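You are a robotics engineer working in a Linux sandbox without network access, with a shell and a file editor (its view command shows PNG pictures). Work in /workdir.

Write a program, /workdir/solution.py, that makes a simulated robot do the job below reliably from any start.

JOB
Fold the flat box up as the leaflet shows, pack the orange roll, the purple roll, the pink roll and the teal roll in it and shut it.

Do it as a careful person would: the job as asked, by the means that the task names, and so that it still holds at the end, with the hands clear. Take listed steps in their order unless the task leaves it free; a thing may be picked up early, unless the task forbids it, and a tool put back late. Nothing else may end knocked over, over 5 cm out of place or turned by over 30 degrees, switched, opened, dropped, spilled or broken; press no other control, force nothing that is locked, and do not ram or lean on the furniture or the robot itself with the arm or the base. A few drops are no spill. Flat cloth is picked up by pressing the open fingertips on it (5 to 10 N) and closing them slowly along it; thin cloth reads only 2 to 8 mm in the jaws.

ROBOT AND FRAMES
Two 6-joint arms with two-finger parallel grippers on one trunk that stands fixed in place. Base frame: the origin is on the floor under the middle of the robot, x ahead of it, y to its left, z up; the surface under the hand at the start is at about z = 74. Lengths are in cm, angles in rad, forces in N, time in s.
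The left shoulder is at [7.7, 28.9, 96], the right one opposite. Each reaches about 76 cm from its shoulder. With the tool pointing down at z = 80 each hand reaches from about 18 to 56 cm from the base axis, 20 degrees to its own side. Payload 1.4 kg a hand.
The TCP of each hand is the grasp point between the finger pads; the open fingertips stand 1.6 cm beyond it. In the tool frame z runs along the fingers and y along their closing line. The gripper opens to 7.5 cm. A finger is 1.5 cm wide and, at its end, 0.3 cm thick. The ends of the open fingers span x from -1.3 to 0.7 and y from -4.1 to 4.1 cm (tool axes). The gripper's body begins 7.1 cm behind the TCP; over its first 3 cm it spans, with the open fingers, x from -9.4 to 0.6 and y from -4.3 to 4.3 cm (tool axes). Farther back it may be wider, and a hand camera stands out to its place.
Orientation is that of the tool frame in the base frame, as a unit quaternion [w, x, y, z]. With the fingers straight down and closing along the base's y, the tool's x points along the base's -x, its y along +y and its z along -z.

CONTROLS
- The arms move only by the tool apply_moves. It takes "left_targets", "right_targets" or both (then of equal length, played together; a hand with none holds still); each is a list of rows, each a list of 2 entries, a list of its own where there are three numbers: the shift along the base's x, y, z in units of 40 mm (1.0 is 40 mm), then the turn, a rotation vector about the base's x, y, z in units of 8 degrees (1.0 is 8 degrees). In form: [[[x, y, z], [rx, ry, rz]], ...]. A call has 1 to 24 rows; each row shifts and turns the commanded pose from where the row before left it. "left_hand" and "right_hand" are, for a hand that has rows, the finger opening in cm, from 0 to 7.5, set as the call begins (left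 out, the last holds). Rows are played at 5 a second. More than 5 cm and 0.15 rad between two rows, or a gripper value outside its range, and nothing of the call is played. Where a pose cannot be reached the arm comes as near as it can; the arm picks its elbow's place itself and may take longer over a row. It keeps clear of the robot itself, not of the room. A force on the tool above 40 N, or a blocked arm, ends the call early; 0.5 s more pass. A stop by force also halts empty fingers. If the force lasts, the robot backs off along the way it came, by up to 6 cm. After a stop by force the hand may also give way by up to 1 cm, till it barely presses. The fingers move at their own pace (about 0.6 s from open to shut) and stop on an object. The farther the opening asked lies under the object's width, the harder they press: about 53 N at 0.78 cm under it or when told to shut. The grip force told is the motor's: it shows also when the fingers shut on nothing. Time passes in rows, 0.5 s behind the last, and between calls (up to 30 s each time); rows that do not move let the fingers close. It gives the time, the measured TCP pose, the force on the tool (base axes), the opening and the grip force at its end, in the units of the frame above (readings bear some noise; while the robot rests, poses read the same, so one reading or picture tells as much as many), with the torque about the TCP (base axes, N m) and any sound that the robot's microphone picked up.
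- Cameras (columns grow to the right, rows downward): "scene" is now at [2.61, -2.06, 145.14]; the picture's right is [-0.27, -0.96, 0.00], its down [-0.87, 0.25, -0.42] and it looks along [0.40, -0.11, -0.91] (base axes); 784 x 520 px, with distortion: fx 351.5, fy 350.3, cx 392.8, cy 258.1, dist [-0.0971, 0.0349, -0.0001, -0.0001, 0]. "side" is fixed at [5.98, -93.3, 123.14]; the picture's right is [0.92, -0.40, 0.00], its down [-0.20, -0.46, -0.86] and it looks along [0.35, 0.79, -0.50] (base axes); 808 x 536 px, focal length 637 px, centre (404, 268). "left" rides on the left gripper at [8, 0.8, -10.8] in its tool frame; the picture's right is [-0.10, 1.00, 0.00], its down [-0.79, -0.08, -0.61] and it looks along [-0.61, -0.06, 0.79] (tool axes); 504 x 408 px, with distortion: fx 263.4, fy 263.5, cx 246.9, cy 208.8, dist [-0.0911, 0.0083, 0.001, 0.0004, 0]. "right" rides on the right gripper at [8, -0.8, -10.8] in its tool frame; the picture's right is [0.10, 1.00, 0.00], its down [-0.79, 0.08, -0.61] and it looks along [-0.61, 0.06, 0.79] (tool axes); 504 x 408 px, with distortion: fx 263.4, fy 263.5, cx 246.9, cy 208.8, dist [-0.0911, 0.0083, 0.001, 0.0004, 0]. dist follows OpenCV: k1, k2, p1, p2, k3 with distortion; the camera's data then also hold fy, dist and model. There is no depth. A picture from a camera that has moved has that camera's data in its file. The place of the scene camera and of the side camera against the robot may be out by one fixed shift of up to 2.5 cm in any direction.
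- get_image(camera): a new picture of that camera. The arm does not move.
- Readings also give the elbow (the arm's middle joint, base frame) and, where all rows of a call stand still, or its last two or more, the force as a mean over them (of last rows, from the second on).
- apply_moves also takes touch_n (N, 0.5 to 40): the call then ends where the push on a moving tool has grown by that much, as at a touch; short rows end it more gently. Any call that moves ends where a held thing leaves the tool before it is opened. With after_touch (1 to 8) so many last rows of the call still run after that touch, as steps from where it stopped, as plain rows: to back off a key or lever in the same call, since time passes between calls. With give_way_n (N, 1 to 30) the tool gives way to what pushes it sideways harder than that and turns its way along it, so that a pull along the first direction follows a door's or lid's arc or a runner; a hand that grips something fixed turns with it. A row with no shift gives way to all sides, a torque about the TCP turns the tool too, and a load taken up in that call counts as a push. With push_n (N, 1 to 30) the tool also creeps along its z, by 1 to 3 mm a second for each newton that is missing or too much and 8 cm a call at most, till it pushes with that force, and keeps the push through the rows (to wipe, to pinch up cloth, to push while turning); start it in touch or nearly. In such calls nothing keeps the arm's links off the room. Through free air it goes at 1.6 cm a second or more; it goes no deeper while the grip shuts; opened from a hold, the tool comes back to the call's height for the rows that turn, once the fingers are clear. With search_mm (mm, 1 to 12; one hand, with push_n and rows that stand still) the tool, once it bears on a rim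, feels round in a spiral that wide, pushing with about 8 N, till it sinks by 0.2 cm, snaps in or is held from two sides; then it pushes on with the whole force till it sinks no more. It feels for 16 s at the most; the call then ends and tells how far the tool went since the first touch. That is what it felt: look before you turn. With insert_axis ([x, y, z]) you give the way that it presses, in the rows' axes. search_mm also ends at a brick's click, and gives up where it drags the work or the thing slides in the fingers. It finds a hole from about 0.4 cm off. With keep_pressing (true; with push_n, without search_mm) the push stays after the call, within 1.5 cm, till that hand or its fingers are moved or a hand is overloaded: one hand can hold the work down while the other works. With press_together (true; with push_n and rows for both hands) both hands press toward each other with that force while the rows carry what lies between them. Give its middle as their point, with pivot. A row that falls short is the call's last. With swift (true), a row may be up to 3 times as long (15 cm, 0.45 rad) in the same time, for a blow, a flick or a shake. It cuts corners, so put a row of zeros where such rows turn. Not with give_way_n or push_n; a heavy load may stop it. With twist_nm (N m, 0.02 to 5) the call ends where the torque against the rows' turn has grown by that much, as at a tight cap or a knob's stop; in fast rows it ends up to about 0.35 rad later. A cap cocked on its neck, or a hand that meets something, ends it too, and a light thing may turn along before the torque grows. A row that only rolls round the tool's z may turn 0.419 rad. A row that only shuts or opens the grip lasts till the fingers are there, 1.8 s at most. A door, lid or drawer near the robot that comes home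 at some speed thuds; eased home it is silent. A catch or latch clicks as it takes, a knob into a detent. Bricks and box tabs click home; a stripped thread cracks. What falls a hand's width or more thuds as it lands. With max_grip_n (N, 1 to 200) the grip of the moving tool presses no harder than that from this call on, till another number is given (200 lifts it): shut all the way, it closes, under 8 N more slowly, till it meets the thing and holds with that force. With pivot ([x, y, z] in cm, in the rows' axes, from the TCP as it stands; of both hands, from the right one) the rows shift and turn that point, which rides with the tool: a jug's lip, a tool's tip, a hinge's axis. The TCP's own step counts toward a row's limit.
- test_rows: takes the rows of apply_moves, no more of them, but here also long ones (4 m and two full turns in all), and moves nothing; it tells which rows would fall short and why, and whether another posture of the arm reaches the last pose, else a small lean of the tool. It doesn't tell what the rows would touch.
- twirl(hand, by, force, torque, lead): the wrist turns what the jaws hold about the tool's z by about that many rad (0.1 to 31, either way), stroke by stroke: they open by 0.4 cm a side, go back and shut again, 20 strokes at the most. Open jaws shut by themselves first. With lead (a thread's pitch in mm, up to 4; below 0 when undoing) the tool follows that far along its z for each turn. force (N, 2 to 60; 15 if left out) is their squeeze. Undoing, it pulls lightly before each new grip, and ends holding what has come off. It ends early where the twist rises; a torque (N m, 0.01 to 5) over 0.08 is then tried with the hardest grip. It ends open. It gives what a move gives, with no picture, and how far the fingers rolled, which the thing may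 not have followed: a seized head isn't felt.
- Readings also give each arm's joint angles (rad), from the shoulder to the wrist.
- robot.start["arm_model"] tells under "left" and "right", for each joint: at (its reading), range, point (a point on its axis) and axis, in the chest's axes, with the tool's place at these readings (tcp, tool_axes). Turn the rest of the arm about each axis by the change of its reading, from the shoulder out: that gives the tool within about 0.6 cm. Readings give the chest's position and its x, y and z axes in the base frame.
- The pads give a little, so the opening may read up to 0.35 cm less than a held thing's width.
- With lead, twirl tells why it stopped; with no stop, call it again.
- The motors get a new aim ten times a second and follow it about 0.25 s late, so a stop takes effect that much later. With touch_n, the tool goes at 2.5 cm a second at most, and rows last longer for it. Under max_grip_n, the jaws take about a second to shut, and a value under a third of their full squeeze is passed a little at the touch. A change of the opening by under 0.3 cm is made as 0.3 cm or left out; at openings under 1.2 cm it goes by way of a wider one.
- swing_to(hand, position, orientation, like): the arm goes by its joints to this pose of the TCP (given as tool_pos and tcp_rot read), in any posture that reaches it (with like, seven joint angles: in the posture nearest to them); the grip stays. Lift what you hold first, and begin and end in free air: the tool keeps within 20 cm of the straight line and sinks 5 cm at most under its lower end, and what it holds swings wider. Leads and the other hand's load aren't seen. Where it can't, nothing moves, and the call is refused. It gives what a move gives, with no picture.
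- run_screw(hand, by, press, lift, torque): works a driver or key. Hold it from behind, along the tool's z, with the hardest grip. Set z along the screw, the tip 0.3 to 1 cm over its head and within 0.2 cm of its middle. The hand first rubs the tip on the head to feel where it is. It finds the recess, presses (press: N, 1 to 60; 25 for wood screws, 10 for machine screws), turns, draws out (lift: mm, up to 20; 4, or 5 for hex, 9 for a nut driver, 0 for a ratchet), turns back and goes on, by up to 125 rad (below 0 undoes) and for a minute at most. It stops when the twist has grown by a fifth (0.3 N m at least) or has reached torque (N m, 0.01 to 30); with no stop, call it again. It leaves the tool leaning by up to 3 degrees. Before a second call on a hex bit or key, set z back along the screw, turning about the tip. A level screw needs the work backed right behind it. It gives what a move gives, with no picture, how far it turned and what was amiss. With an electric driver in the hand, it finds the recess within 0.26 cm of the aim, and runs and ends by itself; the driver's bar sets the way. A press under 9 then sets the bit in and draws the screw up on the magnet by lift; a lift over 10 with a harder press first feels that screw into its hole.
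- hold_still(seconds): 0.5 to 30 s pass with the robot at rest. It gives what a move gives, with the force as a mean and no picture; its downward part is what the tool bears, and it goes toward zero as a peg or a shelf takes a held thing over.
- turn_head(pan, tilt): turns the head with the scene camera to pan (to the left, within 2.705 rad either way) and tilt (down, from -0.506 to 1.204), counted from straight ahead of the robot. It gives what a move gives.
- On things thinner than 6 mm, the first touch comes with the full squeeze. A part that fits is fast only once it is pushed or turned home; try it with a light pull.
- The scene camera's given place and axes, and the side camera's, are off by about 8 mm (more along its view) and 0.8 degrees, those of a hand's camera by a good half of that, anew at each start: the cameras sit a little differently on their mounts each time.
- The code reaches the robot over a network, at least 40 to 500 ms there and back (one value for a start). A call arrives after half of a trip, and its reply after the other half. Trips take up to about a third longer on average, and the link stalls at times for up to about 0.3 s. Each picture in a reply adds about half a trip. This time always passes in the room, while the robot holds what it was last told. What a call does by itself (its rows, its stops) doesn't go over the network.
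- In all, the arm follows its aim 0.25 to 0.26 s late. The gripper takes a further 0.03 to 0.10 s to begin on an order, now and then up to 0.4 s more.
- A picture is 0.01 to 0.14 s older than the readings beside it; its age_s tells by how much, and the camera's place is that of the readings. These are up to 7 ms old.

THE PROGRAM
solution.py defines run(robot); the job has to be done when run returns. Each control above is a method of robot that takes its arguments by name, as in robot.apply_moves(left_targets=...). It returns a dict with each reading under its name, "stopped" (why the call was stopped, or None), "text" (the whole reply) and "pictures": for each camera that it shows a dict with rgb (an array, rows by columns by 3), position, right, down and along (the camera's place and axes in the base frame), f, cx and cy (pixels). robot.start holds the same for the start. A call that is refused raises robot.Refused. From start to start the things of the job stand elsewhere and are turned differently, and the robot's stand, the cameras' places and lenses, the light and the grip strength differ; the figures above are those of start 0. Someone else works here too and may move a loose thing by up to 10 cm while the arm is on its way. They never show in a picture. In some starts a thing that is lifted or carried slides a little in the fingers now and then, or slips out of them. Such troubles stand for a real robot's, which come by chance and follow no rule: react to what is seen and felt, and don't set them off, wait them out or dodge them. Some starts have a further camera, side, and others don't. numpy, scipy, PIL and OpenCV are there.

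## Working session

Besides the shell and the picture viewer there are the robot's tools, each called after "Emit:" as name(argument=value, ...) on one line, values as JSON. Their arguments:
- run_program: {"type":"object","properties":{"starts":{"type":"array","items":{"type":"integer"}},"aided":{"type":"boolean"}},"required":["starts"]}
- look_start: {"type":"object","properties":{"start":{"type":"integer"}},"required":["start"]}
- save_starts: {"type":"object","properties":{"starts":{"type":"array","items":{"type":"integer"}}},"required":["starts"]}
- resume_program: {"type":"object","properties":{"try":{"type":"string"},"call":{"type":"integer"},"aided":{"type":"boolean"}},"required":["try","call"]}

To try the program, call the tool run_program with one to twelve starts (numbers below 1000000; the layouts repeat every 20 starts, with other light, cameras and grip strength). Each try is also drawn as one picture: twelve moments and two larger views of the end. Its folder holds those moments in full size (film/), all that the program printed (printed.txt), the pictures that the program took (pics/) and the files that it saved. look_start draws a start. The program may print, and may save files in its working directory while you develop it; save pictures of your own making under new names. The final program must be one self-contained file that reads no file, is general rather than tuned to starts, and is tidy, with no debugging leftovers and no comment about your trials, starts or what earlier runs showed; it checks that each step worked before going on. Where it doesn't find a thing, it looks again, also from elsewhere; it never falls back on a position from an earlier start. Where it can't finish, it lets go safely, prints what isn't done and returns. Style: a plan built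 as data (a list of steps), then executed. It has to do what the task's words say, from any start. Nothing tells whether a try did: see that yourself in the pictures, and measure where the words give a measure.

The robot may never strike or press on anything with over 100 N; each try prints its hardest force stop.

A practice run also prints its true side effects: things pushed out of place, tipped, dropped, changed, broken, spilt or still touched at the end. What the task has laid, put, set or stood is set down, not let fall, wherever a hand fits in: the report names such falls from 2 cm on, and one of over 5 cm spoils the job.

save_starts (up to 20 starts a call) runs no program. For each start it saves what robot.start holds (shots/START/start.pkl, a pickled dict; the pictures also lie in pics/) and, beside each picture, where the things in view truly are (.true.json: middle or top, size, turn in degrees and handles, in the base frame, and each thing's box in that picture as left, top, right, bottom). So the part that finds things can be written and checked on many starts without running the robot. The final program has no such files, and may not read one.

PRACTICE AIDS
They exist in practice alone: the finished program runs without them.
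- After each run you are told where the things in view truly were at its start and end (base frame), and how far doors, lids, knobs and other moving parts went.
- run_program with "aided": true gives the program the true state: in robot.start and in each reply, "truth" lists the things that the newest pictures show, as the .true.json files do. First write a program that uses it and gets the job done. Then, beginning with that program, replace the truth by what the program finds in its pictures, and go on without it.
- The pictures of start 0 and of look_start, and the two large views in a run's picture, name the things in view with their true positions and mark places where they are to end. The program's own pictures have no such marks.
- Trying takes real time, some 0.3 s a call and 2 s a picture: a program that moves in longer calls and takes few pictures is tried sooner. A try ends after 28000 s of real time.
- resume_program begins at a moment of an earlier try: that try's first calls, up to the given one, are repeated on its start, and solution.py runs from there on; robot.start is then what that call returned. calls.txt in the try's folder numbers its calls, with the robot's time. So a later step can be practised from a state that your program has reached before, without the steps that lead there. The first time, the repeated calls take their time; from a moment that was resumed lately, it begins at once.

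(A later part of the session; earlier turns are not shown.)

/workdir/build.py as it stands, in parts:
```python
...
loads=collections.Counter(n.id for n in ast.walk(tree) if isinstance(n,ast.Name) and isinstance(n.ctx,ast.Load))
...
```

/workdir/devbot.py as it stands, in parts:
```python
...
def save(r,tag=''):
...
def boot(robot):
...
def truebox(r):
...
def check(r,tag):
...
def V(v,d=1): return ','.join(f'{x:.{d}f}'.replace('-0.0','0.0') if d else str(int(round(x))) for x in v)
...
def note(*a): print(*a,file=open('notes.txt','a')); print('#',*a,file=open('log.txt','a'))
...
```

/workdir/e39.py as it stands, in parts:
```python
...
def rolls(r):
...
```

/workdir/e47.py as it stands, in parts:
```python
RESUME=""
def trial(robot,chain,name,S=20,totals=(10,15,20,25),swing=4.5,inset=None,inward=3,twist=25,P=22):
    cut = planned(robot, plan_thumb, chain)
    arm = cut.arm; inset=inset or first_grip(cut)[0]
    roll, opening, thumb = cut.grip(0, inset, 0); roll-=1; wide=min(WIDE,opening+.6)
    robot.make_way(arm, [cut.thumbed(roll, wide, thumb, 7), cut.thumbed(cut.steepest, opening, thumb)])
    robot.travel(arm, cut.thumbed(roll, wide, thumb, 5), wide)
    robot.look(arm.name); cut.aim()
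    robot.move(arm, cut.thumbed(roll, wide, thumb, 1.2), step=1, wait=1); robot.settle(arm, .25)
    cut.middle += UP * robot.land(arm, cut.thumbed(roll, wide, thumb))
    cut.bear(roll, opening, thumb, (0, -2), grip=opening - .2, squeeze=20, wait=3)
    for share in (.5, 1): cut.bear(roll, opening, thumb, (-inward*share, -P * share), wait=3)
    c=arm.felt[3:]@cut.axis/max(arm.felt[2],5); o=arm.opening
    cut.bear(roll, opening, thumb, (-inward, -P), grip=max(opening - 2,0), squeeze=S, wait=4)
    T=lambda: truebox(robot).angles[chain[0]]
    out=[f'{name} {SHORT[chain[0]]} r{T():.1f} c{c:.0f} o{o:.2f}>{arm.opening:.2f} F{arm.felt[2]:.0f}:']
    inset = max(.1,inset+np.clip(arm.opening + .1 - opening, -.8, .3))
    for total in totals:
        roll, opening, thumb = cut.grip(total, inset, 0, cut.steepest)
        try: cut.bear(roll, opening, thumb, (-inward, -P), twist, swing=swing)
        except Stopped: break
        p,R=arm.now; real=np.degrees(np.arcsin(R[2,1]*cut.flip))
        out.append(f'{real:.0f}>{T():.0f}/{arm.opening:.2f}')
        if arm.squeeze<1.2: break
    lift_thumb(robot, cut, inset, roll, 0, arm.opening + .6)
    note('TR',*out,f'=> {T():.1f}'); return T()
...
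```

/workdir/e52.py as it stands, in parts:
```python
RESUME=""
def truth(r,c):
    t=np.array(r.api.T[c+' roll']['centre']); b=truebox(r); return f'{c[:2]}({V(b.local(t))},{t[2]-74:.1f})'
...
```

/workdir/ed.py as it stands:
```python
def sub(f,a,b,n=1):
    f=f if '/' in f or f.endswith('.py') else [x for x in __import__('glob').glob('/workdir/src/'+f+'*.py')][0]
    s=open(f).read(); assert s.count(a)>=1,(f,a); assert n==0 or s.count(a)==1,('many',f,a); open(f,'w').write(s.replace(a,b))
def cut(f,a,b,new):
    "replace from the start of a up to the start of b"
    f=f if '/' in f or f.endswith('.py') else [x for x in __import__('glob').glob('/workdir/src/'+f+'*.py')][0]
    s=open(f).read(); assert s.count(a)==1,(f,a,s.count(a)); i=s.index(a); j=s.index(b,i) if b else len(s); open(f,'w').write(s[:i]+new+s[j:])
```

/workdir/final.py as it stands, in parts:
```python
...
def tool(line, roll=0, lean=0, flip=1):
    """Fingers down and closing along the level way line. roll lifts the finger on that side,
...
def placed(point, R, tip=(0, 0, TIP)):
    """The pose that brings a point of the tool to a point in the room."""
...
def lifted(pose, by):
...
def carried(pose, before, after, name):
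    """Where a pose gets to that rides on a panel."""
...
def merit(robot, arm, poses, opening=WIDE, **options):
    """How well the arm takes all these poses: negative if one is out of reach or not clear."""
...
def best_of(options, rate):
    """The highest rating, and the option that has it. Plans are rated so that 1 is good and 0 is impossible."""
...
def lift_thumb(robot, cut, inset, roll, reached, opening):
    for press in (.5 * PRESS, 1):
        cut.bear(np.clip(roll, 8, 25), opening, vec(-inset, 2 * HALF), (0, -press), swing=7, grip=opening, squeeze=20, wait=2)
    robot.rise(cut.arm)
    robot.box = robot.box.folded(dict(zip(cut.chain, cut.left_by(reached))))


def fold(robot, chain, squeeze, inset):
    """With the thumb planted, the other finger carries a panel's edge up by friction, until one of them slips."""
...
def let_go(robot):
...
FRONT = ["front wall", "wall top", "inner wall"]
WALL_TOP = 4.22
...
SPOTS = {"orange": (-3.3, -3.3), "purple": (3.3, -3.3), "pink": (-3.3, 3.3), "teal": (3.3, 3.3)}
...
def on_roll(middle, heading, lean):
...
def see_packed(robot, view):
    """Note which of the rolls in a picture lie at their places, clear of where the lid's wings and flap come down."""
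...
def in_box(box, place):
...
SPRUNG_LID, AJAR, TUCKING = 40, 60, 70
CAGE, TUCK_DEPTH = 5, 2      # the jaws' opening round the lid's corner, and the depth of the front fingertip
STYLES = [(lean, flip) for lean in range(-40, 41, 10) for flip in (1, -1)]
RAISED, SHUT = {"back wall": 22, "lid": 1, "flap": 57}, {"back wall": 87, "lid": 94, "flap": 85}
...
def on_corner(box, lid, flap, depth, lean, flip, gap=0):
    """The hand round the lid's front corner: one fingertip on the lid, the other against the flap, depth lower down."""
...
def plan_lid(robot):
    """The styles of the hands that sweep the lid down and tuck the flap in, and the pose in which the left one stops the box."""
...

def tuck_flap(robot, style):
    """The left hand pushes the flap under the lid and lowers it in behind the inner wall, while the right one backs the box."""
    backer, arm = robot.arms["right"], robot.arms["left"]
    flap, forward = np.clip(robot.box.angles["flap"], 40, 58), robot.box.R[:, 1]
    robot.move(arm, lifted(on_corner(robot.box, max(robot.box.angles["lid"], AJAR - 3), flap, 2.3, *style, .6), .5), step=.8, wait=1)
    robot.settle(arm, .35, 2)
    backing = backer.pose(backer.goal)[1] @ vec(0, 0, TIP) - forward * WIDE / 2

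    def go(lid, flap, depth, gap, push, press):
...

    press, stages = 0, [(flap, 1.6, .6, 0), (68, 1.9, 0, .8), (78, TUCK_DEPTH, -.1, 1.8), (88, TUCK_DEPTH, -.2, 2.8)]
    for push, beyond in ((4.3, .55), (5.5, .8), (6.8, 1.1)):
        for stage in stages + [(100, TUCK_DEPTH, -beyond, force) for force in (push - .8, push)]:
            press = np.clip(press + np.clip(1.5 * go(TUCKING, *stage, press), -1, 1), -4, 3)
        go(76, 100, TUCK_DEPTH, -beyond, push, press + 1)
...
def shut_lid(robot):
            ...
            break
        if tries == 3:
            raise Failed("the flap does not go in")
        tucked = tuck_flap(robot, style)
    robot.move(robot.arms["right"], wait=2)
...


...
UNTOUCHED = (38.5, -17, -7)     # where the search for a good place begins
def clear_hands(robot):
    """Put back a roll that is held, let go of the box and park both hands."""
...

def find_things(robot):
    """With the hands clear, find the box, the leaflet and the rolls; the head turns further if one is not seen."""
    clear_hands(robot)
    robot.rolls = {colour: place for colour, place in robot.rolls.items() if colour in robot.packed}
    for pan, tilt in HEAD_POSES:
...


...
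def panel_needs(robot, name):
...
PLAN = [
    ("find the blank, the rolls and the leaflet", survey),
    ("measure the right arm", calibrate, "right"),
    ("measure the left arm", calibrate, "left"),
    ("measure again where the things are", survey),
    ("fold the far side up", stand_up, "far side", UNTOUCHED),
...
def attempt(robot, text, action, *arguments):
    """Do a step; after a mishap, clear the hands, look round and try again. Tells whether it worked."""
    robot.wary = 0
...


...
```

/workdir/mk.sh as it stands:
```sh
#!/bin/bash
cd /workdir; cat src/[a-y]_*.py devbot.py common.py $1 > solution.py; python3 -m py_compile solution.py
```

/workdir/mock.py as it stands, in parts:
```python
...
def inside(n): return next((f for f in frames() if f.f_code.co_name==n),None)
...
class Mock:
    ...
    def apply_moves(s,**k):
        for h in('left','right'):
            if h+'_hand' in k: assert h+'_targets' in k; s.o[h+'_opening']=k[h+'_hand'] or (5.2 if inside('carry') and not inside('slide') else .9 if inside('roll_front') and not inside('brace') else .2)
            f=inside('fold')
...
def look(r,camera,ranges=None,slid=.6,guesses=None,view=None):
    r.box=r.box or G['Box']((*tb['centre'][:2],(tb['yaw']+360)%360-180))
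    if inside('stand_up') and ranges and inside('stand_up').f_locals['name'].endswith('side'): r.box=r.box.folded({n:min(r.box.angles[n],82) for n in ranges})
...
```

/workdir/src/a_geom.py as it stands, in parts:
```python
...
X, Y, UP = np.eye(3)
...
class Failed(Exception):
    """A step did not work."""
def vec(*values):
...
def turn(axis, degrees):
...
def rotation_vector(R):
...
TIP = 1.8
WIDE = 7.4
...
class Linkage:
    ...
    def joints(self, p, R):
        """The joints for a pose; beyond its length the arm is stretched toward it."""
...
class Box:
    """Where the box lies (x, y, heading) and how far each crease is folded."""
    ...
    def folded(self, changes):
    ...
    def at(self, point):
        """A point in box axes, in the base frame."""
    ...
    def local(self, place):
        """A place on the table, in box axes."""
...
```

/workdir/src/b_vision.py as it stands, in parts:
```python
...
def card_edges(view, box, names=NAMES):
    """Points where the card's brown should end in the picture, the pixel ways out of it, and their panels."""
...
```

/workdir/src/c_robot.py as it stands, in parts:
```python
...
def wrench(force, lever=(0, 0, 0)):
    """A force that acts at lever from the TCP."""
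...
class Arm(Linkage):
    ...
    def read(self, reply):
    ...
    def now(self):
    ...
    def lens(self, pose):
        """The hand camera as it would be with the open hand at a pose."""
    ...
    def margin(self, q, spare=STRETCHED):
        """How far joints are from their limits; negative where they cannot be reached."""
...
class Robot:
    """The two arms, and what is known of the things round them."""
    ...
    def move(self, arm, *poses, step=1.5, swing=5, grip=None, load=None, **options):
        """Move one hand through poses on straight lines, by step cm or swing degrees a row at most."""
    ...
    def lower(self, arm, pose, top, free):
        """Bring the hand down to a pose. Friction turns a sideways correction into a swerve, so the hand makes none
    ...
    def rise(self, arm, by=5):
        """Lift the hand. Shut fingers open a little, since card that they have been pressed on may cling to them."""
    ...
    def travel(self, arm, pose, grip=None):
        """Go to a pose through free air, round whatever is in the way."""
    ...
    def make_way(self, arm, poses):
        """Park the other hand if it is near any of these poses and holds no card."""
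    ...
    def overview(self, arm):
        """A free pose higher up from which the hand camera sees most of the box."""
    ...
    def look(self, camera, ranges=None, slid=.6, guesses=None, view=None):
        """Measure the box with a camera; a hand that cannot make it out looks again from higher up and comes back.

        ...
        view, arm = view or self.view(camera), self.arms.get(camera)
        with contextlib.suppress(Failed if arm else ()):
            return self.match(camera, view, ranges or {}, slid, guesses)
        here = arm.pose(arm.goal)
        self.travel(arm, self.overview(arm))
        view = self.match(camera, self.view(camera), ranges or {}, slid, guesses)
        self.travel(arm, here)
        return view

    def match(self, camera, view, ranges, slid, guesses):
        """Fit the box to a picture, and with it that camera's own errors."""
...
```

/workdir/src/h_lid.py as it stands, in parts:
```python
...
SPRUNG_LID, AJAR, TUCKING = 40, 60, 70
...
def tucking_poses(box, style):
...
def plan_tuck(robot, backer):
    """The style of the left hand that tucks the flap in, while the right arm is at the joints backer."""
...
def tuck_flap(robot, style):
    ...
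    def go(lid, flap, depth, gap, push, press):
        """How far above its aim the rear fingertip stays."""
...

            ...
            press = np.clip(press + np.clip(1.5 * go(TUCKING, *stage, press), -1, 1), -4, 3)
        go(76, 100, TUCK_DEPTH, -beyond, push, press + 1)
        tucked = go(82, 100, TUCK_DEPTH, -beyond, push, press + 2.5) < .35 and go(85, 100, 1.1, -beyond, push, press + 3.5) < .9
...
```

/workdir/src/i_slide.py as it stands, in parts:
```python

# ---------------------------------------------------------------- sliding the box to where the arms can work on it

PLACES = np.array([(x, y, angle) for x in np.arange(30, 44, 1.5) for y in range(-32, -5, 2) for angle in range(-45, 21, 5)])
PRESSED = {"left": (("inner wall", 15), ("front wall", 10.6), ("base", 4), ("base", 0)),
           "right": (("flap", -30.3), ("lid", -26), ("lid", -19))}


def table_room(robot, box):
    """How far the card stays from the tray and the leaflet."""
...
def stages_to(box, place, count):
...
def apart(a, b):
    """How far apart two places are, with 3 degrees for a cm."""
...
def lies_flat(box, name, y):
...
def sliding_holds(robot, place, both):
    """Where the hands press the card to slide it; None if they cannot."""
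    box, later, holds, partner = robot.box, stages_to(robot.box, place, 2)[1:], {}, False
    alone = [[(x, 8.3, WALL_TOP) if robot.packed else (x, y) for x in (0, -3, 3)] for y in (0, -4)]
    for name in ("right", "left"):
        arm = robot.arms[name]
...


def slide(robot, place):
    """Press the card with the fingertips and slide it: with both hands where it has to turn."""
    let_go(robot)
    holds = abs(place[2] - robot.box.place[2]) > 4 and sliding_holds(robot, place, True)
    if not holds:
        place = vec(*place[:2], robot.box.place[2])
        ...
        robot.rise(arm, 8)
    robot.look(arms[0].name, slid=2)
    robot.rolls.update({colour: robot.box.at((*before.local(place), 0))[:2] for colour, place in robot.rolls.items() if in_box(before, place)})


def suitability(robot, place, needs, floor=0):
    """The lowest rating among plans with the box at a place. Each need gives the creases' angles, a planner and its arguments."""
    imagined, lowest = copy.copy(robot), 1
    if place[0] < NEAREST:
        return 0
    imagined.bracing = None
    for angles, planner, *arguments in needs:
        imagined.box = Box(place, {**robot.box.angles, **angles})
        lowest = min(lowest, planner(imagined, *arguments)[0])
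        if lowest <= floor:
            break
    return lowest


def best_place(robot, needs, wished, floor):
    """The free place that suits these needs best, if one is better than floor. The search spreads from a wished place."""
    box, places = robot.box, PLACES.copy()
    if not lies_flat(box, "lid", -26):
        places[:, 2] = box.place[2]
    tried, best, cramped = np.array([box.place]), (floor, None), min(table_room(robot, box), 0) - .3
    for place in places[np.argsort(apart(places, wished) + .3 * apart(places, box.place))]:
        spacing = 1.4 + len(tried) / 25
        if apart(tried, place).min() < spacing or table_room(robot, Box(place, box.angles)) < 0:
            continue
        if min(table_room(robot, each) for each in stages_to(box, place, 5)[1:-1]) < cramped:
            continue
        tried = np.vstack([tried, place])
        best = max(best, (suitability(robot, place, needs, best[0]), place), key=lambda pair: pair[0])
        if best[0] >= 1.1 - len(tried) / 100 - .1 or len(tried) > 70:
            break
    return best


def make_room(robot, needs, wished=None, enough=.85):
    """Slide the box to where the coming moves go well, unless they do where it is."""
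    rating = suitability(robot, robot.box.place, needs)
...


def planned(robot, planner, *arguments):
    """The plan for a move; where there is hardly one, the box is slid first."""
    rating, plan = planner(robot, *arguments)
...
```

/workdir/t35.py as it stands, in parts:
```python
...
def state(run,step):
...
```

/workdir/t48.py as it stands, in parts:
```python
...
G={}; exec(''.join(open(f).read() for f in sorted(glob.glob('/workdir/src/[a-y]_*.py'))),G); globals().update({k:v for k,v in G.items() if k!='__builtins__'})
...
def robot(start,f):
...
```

```bash
cd /workdir; export OMP_NUM_THREADS=1 OPENBLAS_NUM_THREADS=1; cat > /tmp/e3.py <<'EOF'
import sys; sys.path.insert(0,'/workdir')
from ed import *
sub('c_robot','''        with contextlib.suppress(Failed if arm else ()):
            return self.match(camera, view, ranges or {}, slid, guesses)
''','''        try:
            return self.match(camera, view, ranges or {}, slid, guesses)
        except Failed:
            if not arm:
                raise
''')
# towing
sub('i_slide','''    alone = [[(x, 8.3, WALL_TOP) if robot.packed else (x, y) for x in (0, -3, 3)] for y in (0, -4)]
''','''    alone = [[(x, y) for x in (0, -3, 3)] for y in (0, -4)]
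''')
sub('i_slide','''    """Press the card with the fingertips and slide it: with both hands where it has to turn."""
    let_go(robot)
''','''    """Press the card with the fingertips and slide it: with both hands where it has to turn."""
''')
sub('i_slide','''    robot.look(arms[0].name, slid=2)
    robot.rolls.update({colour: robot.box.at((*before.local(place), 0))[:2] for colour, place in robot.rolls.items() if in_box(before, place)})
''','''    robot.look(arms[0].name, slid=2)


def plan_tow(robot, place):
    """The arm that can take the box to a place by its front wall, and its pose with that wall between the fingertips."""
    box = robot.box

    def rate(option):
        arm, lean, pose = option
        room = min(merit(robot, arm, [lifted(carried(pose, box, each, "base"), by) for by in (0, 5)], ASTRIDE,
                         box=each, touching=FRONT + ["rolls"], other=False) for each in stages_to(box, place, 2))
        return min(room, 1) * (1.5 - abs(lean) / 50)

    return best_of([(arm, lean, placed(box.at((0, 8.2, WALL_TOP - 1.8)), tool(box.R[:, 1], 0, lean, flip)))
                    for arm in robot.arms.values() for lean, flip in STYLES], rate)


def tow(robot, place):
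    """Pinch the front wall and draw the box along by it, with the rolls that it holds."""
    before, (_, (arm, _, pose)) = robot.box, plan_tow(robot, place)
    note("tow", before.place.round(1), place, arm.name, _)
    robot.make_way(arm, [lifted(carried(pose, before, box, "base"), 3) for box in stages_to(before, place, 2)])
    robot.travel(arm, lifted(pose, 6), WIDE)
    robot.look(arm.name)
    pose = carried(pose, before, robot.box, "base")
    robot.move(arm, lifted(pose, 4.2), grip=ASTRIDE, wait=2)
    robot.lower(arm, pose, 4.2, 2.5)
    robot.move(arm, grip=0, squeeze=20, wait=6)
    if not .5 < arm.opening < 1.6:
        raise Failed("the fingers missed the front wall")
    boxes = stages_to(robot.box, place, 1 + int(apart(place, before.place) / .45))
    robot.move(arm, *(carried(pose, robot.box, box, "base") for box in boxes), load=wrench(-UP), wait=3)
    robot.box = boxes[-1]
    robot.move(arm, grip=ASTRIDE, wait=4)
    robot.rise(arm, 6)
    robot.move(arm, grip=WIDE, wait=3)
    robot.rolls.update({colour: robot.box.at((*before.local(at), 0))[:2] for colour, at in robot.rolls.items() if in_box(before, at)})
    see_packed(robot, robot.look(arm.name, slid=2))
''')
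sub('i_slide','''           "right": (("flap", -30.3), ("lid", -26), ("lid", -19))}
''','''           "right": (("flap", -30.3), ("lid", -26), ("lid", -19))}
ASTRIDE = 4.2       # the jaws' opening round the front wall
''')
sub('i_slide','''    box, places = robot.box, PLACES.copy()
    if not lies_flat(box, "lid", -26):
        places[:, 2] = box.place[2]
    tried, best, cramped = np.array([box.place]), (floor, None), min(table_room(robot, box), 0) - .3
    for place in places[np.argsort(apart(places, wished) + .3 * apart(places, box.place))]:
''','''    box = robot.box
    tried, best, cramped = np.array([box.place]), (floor, None), min(table_room(robot, box), 0) - .3
    for place in PLACES[np.argsort(apart(PLACES, wished) + .3 * apart(PLACES, box.place))]:
''')
sub('i_slide','''        best = max(best, (suitability(robot, place, needs, best[0]), place), key=lambda pair: pair[0])
''','''        rating = suitability(robot, place, needs, best[0])
        if rating > best[0] and (lies_flat(box, "lid", -26) or plan_tow(robot, place)[0] > 0):
            best = rating, place
''')
sub('i_slide','''        slide(robot, place)
        if apart''','''        let_go(robot)
        (slide if lies_flat(robot.box, "lid", -26) else tow)(robot, place)
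        if apart''')
sub('i_slide','''"""Slide the box to where the coming moves go well''','''"""Move the box to where the coming moves go well''')
sub('i_slide','''where there is hardly one, the box is slid first''','''where there is hardly one, the box is moved first''')
sub('i_slide','''sliding the box to where''','''moving the box to where''')
EOF
python3 /tmp/e3.py; grep -n "lies_flat\|brace_pose" src/*.py | cut -c1-170; python3 - <<'EOF'
import glob,re,collections
for d in sorted(glob.glob('/workdir/runs/11[0-6]_*')+glob.glob('/workdir/runs/121_*')):
    try: L=open(d+'/printed.txt').read().split('\n')
    except OSError: continue
    c=collections.defaultdict(list)
    for l in L:
        m=re.match(r'Trying to (.*?): (.*)',l)
        if m: c[m[1]].append(m[2][:45])
    for k,v in c.items():
        if len(v)>=3: print(d[14:],k,len(v),'FAIL' if any(l.startswith('Not done') and k in l for l in L) else 'ok',dict(collections.Counter(v)))
EOF
```

```text
src/f_twist.py:15:def brace_pose(robot, arm, spots, partner, press=5, later=()):
src/f_twist.py:103:        hold = brace_pose(robot, robot.other(arm), spots, joints_of(arm, poses + [on_ear(box, name, grip, a) for a in angles[::-3]]))
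src/g_front.py:33:    holds = (brace_pose(robot, robot.other(arm), [(x, y) for x in (0, -3, 3)], joints_of(arm, poses), press) for y in ys)
src/h_lid.py:146:    stop = brace_pose(robot, helper, [(x, 9.5, 2.6) for x in (0, -3, 3)], q, 0, later) if other_rating > 0 else None
src/i_slide.py:30:def lies_flat(box, name, y):
src/i_slide.py:40:        rows = [[(x, y) for x in (0, -4, 4)] for panel, y in PRESSED[name] if lies_flat(box, panel, y)] if both else alone
src/i_slide.py:41:        poses = (brace_pose(robot, arm, row, partner, 6, later) for row in rows)
src/i_slide.py:145:        if rating > best[0] and (lies_flat(box, "lid", -26) or plan_tow(robot, place)[0] > 0):
src/i_slide.py:161:        (slide if lies_flat(robot.box, "lid", -26) else tow)(robot, place)
110_start1 shut the lid 7 FAIL {'the flap does not go in': 1, 'no view of the lid': 6}
110_start11 fold the near side up 7 FAIL {'the fingers missed the near side': 7}
110_start14 fold the near back ear in 7 FAIL {'right hand out of reach, approached as far as': 7}
110_start15 roll the inner wall in and lock its tabs 7 FAIL {'the inner wall does not go down': 1, 'the fingers missed the inner wall': 5, 'the box is not seen where it should be': 1}
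110_start3 roll the inner wall in and lock its tabs 7 FAIL {'the fingers missed the inner wall': 7}
110_start6 shut the lid 7 FAIL {'the left arm cannot reach there': 1, 'the arms cannot reach the box as they need to': 6}
110_start7 fold the near side up 7 FAIL {'no way to slide the box': 1, 'the box is not seen where it should be': 6}
110_start8 roll the inner wall in and lock its tabs 7 FAIL {'the fingers missed the inner wall': 2, 'the inner wall does not go down': 3, 'the tabs do not go into their slots': 2}
112_start23 shut the lid 7 FAIL {'stopped in row 5 (left hand): the arm was blo': 1, 'the arms cannot reach the box as they need to': 6}
112_start28 shut the lid 7 FAIL {'the box is not seen where it should be': 1, 'the arms cannot reach the box as they need to': 6}
112_start31 pack the teal roll 7 FAIL {'the fingers missed the teal roll': 1, 'the teal roll cannot be seen': 6}
112_start32 shut the lid 7 FAIL {'stopped in row 5 (left hand): the arm was blo': 1, 'the arms cannot reach the box as they need to': 6}
112_start35 pack the teal roll 7 FAIL {'the box is not seen where it should be': 1, 'the teal roll cannot be seen': 6}
113_start48 shut the lid 7 FAIL {'the flap does not go in': 2, 'the arms cannot reach the box as they need to': 5}
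113_start55 roll the inner wall in and lock its tabs 5 ok {'the front wall does not rise': 5}
113_start57 shut the lid 7 FAIL {'the flap does not go in': 3, 'the orange roll and the teal roll cannot be s': 4}
114_start60 fold the far back ear in 7 FAIL {'the box is not seen where it should be': 7}
114_start62 fold the near wing in 3 ok {'the near wing does not come off the table': 2, 'the fingers missed the near wing': 1}
114_start65 roll the inner wall in and lock its tabs 7 FAIL {'the tabs do not go into their slots': 7}
114_start70 fold the near side up 7 FAIL {'the box is not seen where it should be': 7}
114_start72 pack the purple roll 7 FAIL {'the fingers missed the purple roll': 1, 'the purple roll cannot be seen': 6}
114_start74 pack the teal roll 7 FAIL {'the fingers missed the teal roll': 1, 'the teal roll cannot be seen': 6}
116_start86 pack the teal roll 7 FAIL {'the teal roll is not where it was': 7}
121_start108 shut the lid 7 FAIL {'the box is not seen where it should be': 2, 'the flap does not go in': 3, 'the arms cannot reach the box as they need to': 2}
121_start117 fold the far side up 7 FAIL {'the box is not seen where it should be': 7}
121_start118 pack the purple roll 7 FAIL {'the box is not seen where it should be': 7}
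```

```bash
cd /workdir; export OMP_NUM_THREADS=1 OPENBLAS_NUM_THREADS=1; cat > /tmp/e4.py <<'EOF'
import sys; sys.path.insert(0,'/workdir')
from ed import *
sub('i_slide','''def make_room(''','''def bring(robot, place):
    let_go(robot)
    (slide if lies_flat(robot.box, "lid", -26) else tow)(robot, place)


def move_aside(robot):
    """Take the box to another free place, where the arms come at it in other postures."""
    wished = max([(36, -11, 3), (39, -16, -12)], key=lambda place: apart(place, robot.box.place))
    _, place = best_place(robot, [], wished, 0)
    if place is not None:
        bring(robot, place)


def make_room(''')
sub('i_slide','''        let_go(robot)
        (slide if lies_flat(robot.box, "lid", -26) else tow)(robot, place)
        if apart''','''        bring(robot, place)
        if apart''')
sub('j_plan','''    """Do a step; after a mishap, clear the hands, look round and try again. Tells whether it worked."""''',
'''    """Do a step; after a mishap, clear the hands, look round and try again, at last elsewhere. Tells whether it worked."""''')
sub('j_plan','''                find_things(robot)
            action(''','''                find_things(robot)
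            if again in (3, 5) and action not in (survey, calibrate):
                move_aside(robot)
            action(''')
# tuck
sub('h_lid','''CAGE, TUCK_DEPTH = 5, 2      # the jaws' opening round the lid's corner, and the depth of the front fingertip
''','''CAGE = 5        # the jaws' opening round the lid's corner
TUCK_DEPTH, EDGE_DEPTH = 2, 3.1     # how far down the flap the front fingertip is: clear of the wall top, and at the flap's edge
''')
sub('h_lid','''def tuck_flap(robot, style):
    """The left hand pushes the flap under the lid and lowers it in behind the inner wall, while the right one backs the box."""''','''def tuck_flap(robot, style, first):
    """The left hand pushes the flap under the lid and lowers it in behind the inner wall, while the right one backs the box.

    first is how far down the flap the push begins.
    """''')
sub('h_lid','''    robot.move(arm, lifted(on_corner(robot.box, max(robot.box.angles["lid"], AJAR - 3), flap, 2.3, *style, .6), .5), step=.8, wait=1)
''','''    ready = on_corner(robot.box, max(robot.box.angles["lid"], AJAR - 3), flap, max(first, 2.3), *style, .6)
    robot.move(arm, lifted(ready, .5), step=.8, wait=1)
''')
sub('h_lid','''    press, stages = 0, [(flap, 1.6, .6, 0), (68, 1.9, 0, .8), (78, TUCK_DEPTH, -.1, 1.8), (88, TUCK_DEPTH, -.2, 2.8)]
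    for push, beyond in ((4.3, .55), (5.5, .8), (6.8, 1.1)):
        for stage in stages + [(100, TUCK_DEPTH, -beyond, force) for force in (push - .8, push)]:
''','''    press, stages = 0, [(flap, first - .4, .6, 0), (68, first - .1, 0, .8), (78, first, -.1, 1.8), (88, first, -.2, 2.8)]
    for push, beyond in ((4.3, .55), (5.5, .8), (6.8, 1.1)):
        for stage in stages + [(100, (first + TUCK_DEPTH) / 2, -beyond, push - .8), (100, TUCK_DEPTH, -beyond, push)]:
''')
sub('h_lid','''        if tries == 3:
            raise Failed("the flap does not go in")
        tucked = tuck_flap(robot, style)''','''        if tries == 3:
            raise Failed("the flap does not go in")
        tucked = tuck_flap(robot, style, TUCK_DEPTH if tries == 1 else EDGE_DEPTH)''')
EOF
python3 /tmp/e4.py; cat > t50.py <<'EOF'
from t48 import *
import time
G['looked']=lambda *a:0
def load(run):
    H=pickle.load(open(f'runs/{run}/state.pkl','rb')); st=pickle.loads(H[max(H)]); n=int(run.split('start')[1])
    r=robot(n,None); r.__dict__.update(st['rest']); r.box=Box(*st['box'])
    for h,a in r.arms.items(): a.offset=st['arms'][h]['offset']
    return r
if __name__=='__main__':
  for run,place in (('113_start48',(43,-4,9)),('113_start48',(42,-12,-49)),('113_start48',(42,-14,-27)),('113_start48',(39,-16,-8)),('113_start57',(45,-6,-13)),('112_start28',(44,-13,8)),('112_start32',(43,-5,15)),('114_start63',(40,-17,-11)),('116_start93',(38,-17,-8))):
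    r=load(run); old=r.box; r.box=Box(place,old.angles).folded({**RAISED,'back wall':54,'lid':58}); r.rolls={c:r.box.at((*SPOTS[c],0))[:2] for c in SPOTS}
    t=time.time(); now=plan_lid(r); best,p=best_place(r,[({},plan_lid)],(35,-12,0),max(now[0],0)*1.2)
    out=[run,place,round(now[0],2),now[1] and now[1][:2],'->',round(best,2),p]
    if p is not None:
        k,(arm,lean,pose)=plan_tow(r,p); r.box=Box(p,r.box.angles); r.rolls={}; pl=plan_lid(r); style=pl[1][1]; b=r.box.folded({'back wall':90})
        deep=[on_corner(b,*s,*style) for s in ((60,57,3.1),(70,57,2.7),(70,88,3.1))]
        out+=['tow',round(k,2),arm.name,lean,pl[1][:2],'deep',round(merit(r,r.arms['left'],deep,CAGE,box=b.folded({'lid':90}),other=False),2)]
    print(*out,f'{time.time()-t:.0f}s')
EOF
python3 t50.py
```

```text
113_start48 (43, -4, 9) 1.8 ((0, 1), (0, -1)) -> 2.16 None 3s
113_start48 (42, -12, -49) 0.55 ((10, 1), (30, -1)) -> 1 [ 36. -18.  -5.] tow 1.5 right 0 ((0, 1), (20, -1)) deep 5.12 4s
113_start48 (42, -14, -27) 1.13 ((0, 1), (30, -1)) -> 1.36 None 2s
113_start48 (39, -16, -8) 1.4 ((0, 1), (20, -1)) -> 1.68 None 3s
113_start57 (45, -6, -13) 1.4 ((0, 1), (20, -1)) -> 1.68 None 2s
112_start28 (44, -13, 8) 1.28 ((-10, 1), (20, -1)) -> 1.54 None 2s
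112_start32 (43, -5, 15) 1.6 ((-10, 1), (0, -1)) -> 1.92 None 3s
114_start63 (40, -17, -11) 1.4 ((0, 1), (20, -1)) -> 1.68 None 1s
116_start93 (38, -17, -8) 1.4 ((0, 1), (20, -1)) -> 1.68 None 2s
```

```bash
cd /workdir; export OMP_NUM_THREADS=1 OPENBLAS_NUM_THREADS=1; cat > t51.py <<'EOF'
from t50 import *
for place in ((28.1,-21.2,-3.3),(26.5,-21,-3),(25,-21,-3),(30,-28,-20),(47,-20,5)):
    r=load('114_start77'); r.packed=set(); r.rolls=dict(zip(SPOTS,r.tray)); r.bracing=None; r.box=Box(place).folded({'far side':21})
    t=time.time(); needs=panel_needs(r,'far side'); now=suitability(r,r.box.place,needs); best,p=best_place(r,needs,UNTOUCHED,max(now,0)*1.2)
    out=[place,r.brink,round(now,2),'->',round(best,2),p]
    if p is not None:
        for both in (True,False):
            q=p if both else vec(*p[:2],place[2]); h=sliding_holds(r,q,both); out.append(h and {n:((a+TIP*R[:,2]-r.box.origin)@r.box.R).round(0) for n,(a,R) in h.items()})
    print(*out,f'{time.time()-t:.0f}s')
EOF
python3 t51.py
```

```text
(28.1, -21.2, -3.3) 25 1 -> 1.2 None 2s
(26.5, -21, -3) 25 0 -> 1 [ 34.5 -20.   -5. ] {'right': array([  4., -30.,   0.]), 'left': array([ 0., 15.,  0.])} {'right': array([ 3., -0.,  0.])} 1s
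(25, -21, -3) 25 0 -> 1 [ 34.5 -20.   -5. ] {'right': array([  4., -30.,   0.]), 'left': array([ 0., 15.,  0.])} {'right': array([ 3., -0.,  0.])} 2s
(30, -28, -20) 25 1 -> 1.2 None 2s
(47, -20, 5) 25 0.05 -> 1.0 [ 40.5 -22.   -5. ] {'right': array([  0., -30.,   0.]), 'left': array([-0., 15.,  0.])} {'right': array([0., 0., 0.])} 3s
```

```bash
cd /workdir; export OMP_NUM_THREADS=1 OPENBLAS_NUM_THREADS=1; cat > gen53.py <<'EOF'
s=open('src/h_lid.py').read()
t=s[s.index('def tuck_flap'):s.index('        go(76, 100')].replace('def tuck_flap','def trial')
t+='''        T=robot.api.T
        if 'lid' in T: note('TRIAL',style,first,'from %.0f %.0f'%robot.was,'to %.0f %.0f'%(T['back wall']['now']+T['lid']['now']-90,T['flap']['now']))
        break
    go(TUCKING, flap, first - .4, .6, 0, 0)
    robot.rise(arm, 7)
    robot.box = robot.box.folded({"lid": TUCKING, "flap": flap})
'''
open('e53.py','w').write('RESUME=""\n'+t+'''
_lower=lower_lid; DONE=set()
def lower_lid(robot,sweeping,stop):
    _lower(robot,sweeping,stop)
    if 'trials' in DONE: return
    DONE.add('trials'); arm=robot.arms['left']; q=robot.arms['right'].goal; own=plan_tuck(robot,q)[1]; shut=robot.box.folded({"back wall": 90, "lid": 90})
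    styles=[own]+[s for s in [(30,-1)] if s!=own and merit(robot,arm,tucking_poses(robot.box,s)[:3],CAGE,box=shut,other=q[None])>0]
    firsts=[EDGE_DEPTH,TUCK_DEPTH][::1 if SEED%2 else -1]
    for style in styles:
        for first in firsts:
            robot.travel(arm, tucking_poses(robot.box, style)[0], CAGE)
            robot.look(arm.name, {"lid": (AJAR - 15, 92), "flap": (40, 90)}, 1); check(robot,'pre')
            T=robot.api.T
            if 'lid' in T: robot.was=T['back wall']['now']+T['lid']['now']-90,T['flap']['now']
            trial(robot,style,first)
_match=Robot.match
def match(r,camera,*a):
    key=('look',r.step)
    if camera!='scene' and r.step in (7,12,16) and key not in DONE and (r.step!=16 or r.carrying):
        DONE.add(key); note('forced miss'); raise Failed('forced')
    return _match(r,camera,*a)
Robot.match=match
def aside(r):
    b=r.box.place; check(r,'before aside'); move_aside(r); check(r,'after aside'); note('ASIDE',V(b),'>',V(r.box.place),sorted(r.packed))
    if 'flat box' in r.api.T: note('rolls',*(V(truebox(r).local(vec(*r.api.T[c+' roll']['centre']))) for c in SPOTS))
def run(robot):
    import time
    r=boot(robot); t0=time.time(); globals()['SEED']=int(abs(robot.start['left_tool_pos'][0])*100)
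    PLAN.insert(19,('tow',aside))
    if SEED%3==0: PLAN.insert(15,('tow empty',aside))
    for k in range(getattr(r,'step',0),len(PLAN)):
        r.step=k; save(r); t=time.time(); c=time.process_time()
        note('==',k,PLAN[k][0],'call',r.api.n)
        ok=attempt(r,*PLAN[k])
        check(r,f'done {time.time()-t:.0f}s cpu {time.process_time()-c:.0f}')
        if not ok: print('Not done from step',k,PLAN[k][0]); break
    else: print('all done')
    try: clear_hands(r)
    except Failed as e: print(e)
_find=find_things
def find_things(r):
    if r.api.n>2300 or __import__('time').time()-BEGIN>6300: raise Failed('out of time')
    _find(r)
BEGIN=__import__('time').time()
''')
EOF
python3 gen53.py; ./mk.sh e53.py; (time python3 mock.py 8) 2>&1 | tail -8; grep -n "tow\|ASIDE\|FAILED\|tuck\|shut\|room" /tmp/mock8/notes.txt | cut -c1-160 | tail -30
```

```text
Trying to tow: the fingers missed the front wall
Trying to tow: the fingers missed the front wall
Trying to tow: the fingers missed the front wall
Not done from step 19 tow

real	2m9.706s
user	2m7.866s
sys	0m1.550s
12:room ['plan_thumb', 'plan_curl', 'plan_thumb'] 0.74 0.97 [ 39. -24.   0.]
40:room ['plan_ear', 'plan_ear', 'plan_ear', 'plan_ear'] 0.31 1 [ 40.5 -24.    0. ]
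46:room ['plan_ear', 'plan_ear', 'plan_ear'] 0 1 [ 42. -24.   5.]
59:room ['plan_thumb'] 0.85 1.02 None
62:room ['plan_raise', 'plan_roll'] 0 0.59 [ 31.5 -26.  -30. ]
93:room ['plan_thumb', 'plan_curl', 'plan_thumb'] 0 1.0 [ 39. -16.   0.]
133:== 19 tow call 779
135:tow [ 38.1 -16.   -2.3] [ 36. -16.   0.] right 0
136:FAILED the fingers missed the front wall
139:tow [ 38.  -16.   -1.6] [ 36. -16.   0.] right 0
140:FAILED the fingers missed the front wall
143:tow [ 38.  -16.   -2.2] [ 36. -16.   0.] right 0
144:FAILED the fingers missed the front wall
146:tow [ 38.2 -15.9  -1.8] [ 36. -16.   0.] right 0
147:FAILED the fingers missed the front wall
150:tow [ 38.2 -15.9  -1.6] [ 36. -16.   0.] right 0
151:FAILED the fingers missed the front wall
153:tow [ 38.3 -15.9  -2.2] [ 36. -16.   0.] right 0
154:FAILED the fingers missed the front wall
157:tow [ 38.4 -16.1  -2.3] [ 36. -16.   0.] right 0
158:FAILED the fingers missed the front wall
```

```bash
cd /workdir; export OMP_NUM_THREADS=1 OPENBLAS_NUM_THREADS=1; cat > /tmp/e5.py <<'EOF'
import sys; sys.path.insert(0,'/workdir')
from ed import *
cut('i_slide','''    wished = max([(36, -11, 3)''','''    if place is not None:
        bring''','''    def elsewhere(imagined):
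        return float(apart(imagined.box.place, robot.box.place) > 3.5), None

    _, place = best_place(robot, [({}, elsewhere)], (37, -13, -5), 0)
''')
sub('mock.py','''.9 if inside('roll_front') and not inside('brace') else''','''.9 if inside('tow') or inside('roll_front') and not inside('brace') else''')
EOF
python3 /tmp/e5.py; python3 gen53.py; ./mk.sh e53.py; for i in 8 3 7; do (python3 mock.py $i 2>&1 | tail -8; grep -n "tow\|ASIDE\|FAILED\|tuck\|shut" /tmp/mock$i/notes.txt | cut -c1-160 | tail -12) > /tmp/m$i.txt & done; wait; cat /tmp/m[837].txt; nproc
```

```text
Trying to see that all rolls lie at their places: the purple roll is not seen in the box
Trying to see that all rolls lie at their places: the purple roll is not seen in the box
Trying to see that all rolls lie at their places: the purple roll is not seen in the box
Trying to see that all rolls lie at their places: the fingers missed the front wall
Trying to see that all rolls lie at their places: the fingers missed the front wall
Trying to see that all rolls lie at their places: the orange roll is not seen in the box
Trying to see that all rolls lie at their places: the orange roll is not seen in the box
Not done from step 20 see that all rolls lie at their places
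127:ASIDE 38.2,-17.8,0.3 > 37.5,-14.0,-4.8 []
135:FAILED the purple roll is not seen in the box
141:FAILED the purple roll is not seen in the box
147:FAILED the purple roll is not seen in the box
149:tow [ 37.5 -14.2  -6.2] [ 34.5 -12.   -5. ] right 0
155:tow [ 34.6 -12.4  -5.8] [ 30.  -8. -15.] left 0
156:FAILED the fingers missed the front wall
163:tow [ 34.6 -12.4  -5.7] [ 30.  -8. -15.] left 0
164:FAILED the fingers missed the front wall
166:tow [ 34.9 -12.4  -6.5] [ 40.5 -20.   -5. ] right 0
171:FAILED the orange roll is not seen in the box
177:FAILED the orange roll is not seen in the box
Trying to see that all rolls lie at their places: the fingers missed the front wall
Trying to see that all rolls lie at their places: the fingers missed the front wall
Trying to see that all rolls lie at their places: the fingers missed the front wall
Trying to see that all rolls lie at their places: the purple roll is not seen in the box
Trying to see that all rolls lie at their places: the purple roll is not seen in the box
Trying to see that all rolls lie at their places: the fingers missed the front wall
Trying to see that all rolls lie at their places: the fingers missed the front wall
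Not done from step 20 see that all rolls lie at their places
139:tow [ 37.6 -14.   -5.6] [ 34.5 -20.   -5. ] right 0
140:FAILED the fingers missed the front wall
143:tow [ 37.6 -14.1  -5.2] [ 34.5 -20.   -5. ] right 0
144:FAILED the fingers missed the front wall
146:tow [ 37.5 -14.1  -5.5] [ 34.5 -20.   -5. ] right 0
155:FAILED the purple roll is not seen in the box
165:FAILED the purple roll is not seen in the box
167:tow [ 34.7 -20.5  -5.8] [ 37.5 -14.   -5. ] right 0
169:tow [ 37.5 -13.8  -5.3] [ 34.5 -20.   -5. ] right 0
170:FAILED the fingers missed the front wall
173:tow [ 37.6 -13.8  -5.1] [ 34.5 -20.   -5. ] right 0
174:FAILED the fingers missed the front wall
Trying to see that all rolls lie at their places: the purple roll is not seen in the box
Trying to see that all rolls lie at their places: the purple roll is not seen in the box
Trying to see that all rolls lie at their places: the purple roll is not seen in the box
all done
133:== 19 tow call 779
135:tow [ 38.1 -16.   -2.3] [ 34.5 -16.   -5. ] right 0
137:ASIDE 38.1,-16.0,-2.3 > 34.5,-16.0,-5.6 []
148:FAILED the purple roll is not seen in the box
158:FAILED the purple roll is not seen in the box
168:FAILED the purple roll is not seen in the box
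170:tow [ 34.8 -16.6  -7.7] [ 37.5 -16.    0. ] right 0
176:== 21 shut the lid call 1102
177:shut (-10, 1) [-3.   9.5  2.6] [ 0.  -0.7 -0.7]
182:1168 tuck (20, -1) 37,-16,-1
183:1183 tuck (20, -1) 37,-16,-2
184:1189 shut 37,-16,-2
1
```

```bash
cd /workdir; export OMP_NUM_THREADS=1 OPENBLAS_NUM_THREADS=1; python3 - <<'EOF'
from ed import *
sub('mock.py','''(5.2 if inside('carry') and not inside('slide') else''','''(5.2 if inside('carry') and not inside('bring') else''')
sub('mock.py','''    r.box=r.box or G['Box']''','''    if inside('tow') and slid==2: m.rolls.update(r.rolls)
    r.box=r.box or G['Box']''')
EOF
python3 mock.py 8 2>&1 | tail; grep -n "tow\|ASIDE\|FAILED\|tuck\|shut" /tmp/mock8/notes.txt | cut -c1-160 | tail -12; python3 - <<'EOF'
# the second look, offline
from t50 import *
r=load('116_start98'); r.box=r.box.folded(RAISED); a=r.arms['left']
for lean in (0,-35,35):
    pose=lifted(on_roll(r.box.at((3.3,-3.3,0)),90,lean),5.5); q=a.joints(*pose); a.aim=q-a.offset
    try: o=r.overview(a); print(lean,round(a.margin(q),2),(o[0]-pose[0]).round(1),np.degrees(rotation_vector(o[1]@pose[1].T)).round(),len(card_edges(a.lens(pose),r.box)[0]),len(card_edges(a.lens(o),r.box)[0]))
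    except Failed as e: print(lean,a.margin(q),e)
EOF
```

```text
all done
133:== 19 tow call 779
135:tow [ 38.1 -16.   -2.3] [ 34.5 -16.   -5. ] right 0
137:ASIDE 38.1,-16.0,-2.3 > 34.5,-16.0,-5.6 ['orange', 'pink', 'purple', 'teal']
141:== 21 shut the lid call 788
142:shut (0, 1) [-3.   9.5  2.6] [ 0.2 -0.6 -0.7]
147:855 tuck (10, -1) 35,-16,-5
148:870 tuck (10, -1) 35,-16,-5
149:876 shut 35,-16,-5
0 -0.17 [-6.8  7.1  6.3] [ -0. -20.   0.] 77 292
-35 -0.17 [-0.1  0.2  4. ] [ -0. -20.   0.] 118 113
35 -0.23 [-14.8  12.7   2.9] [  0. -20.   0.] 163 200
```

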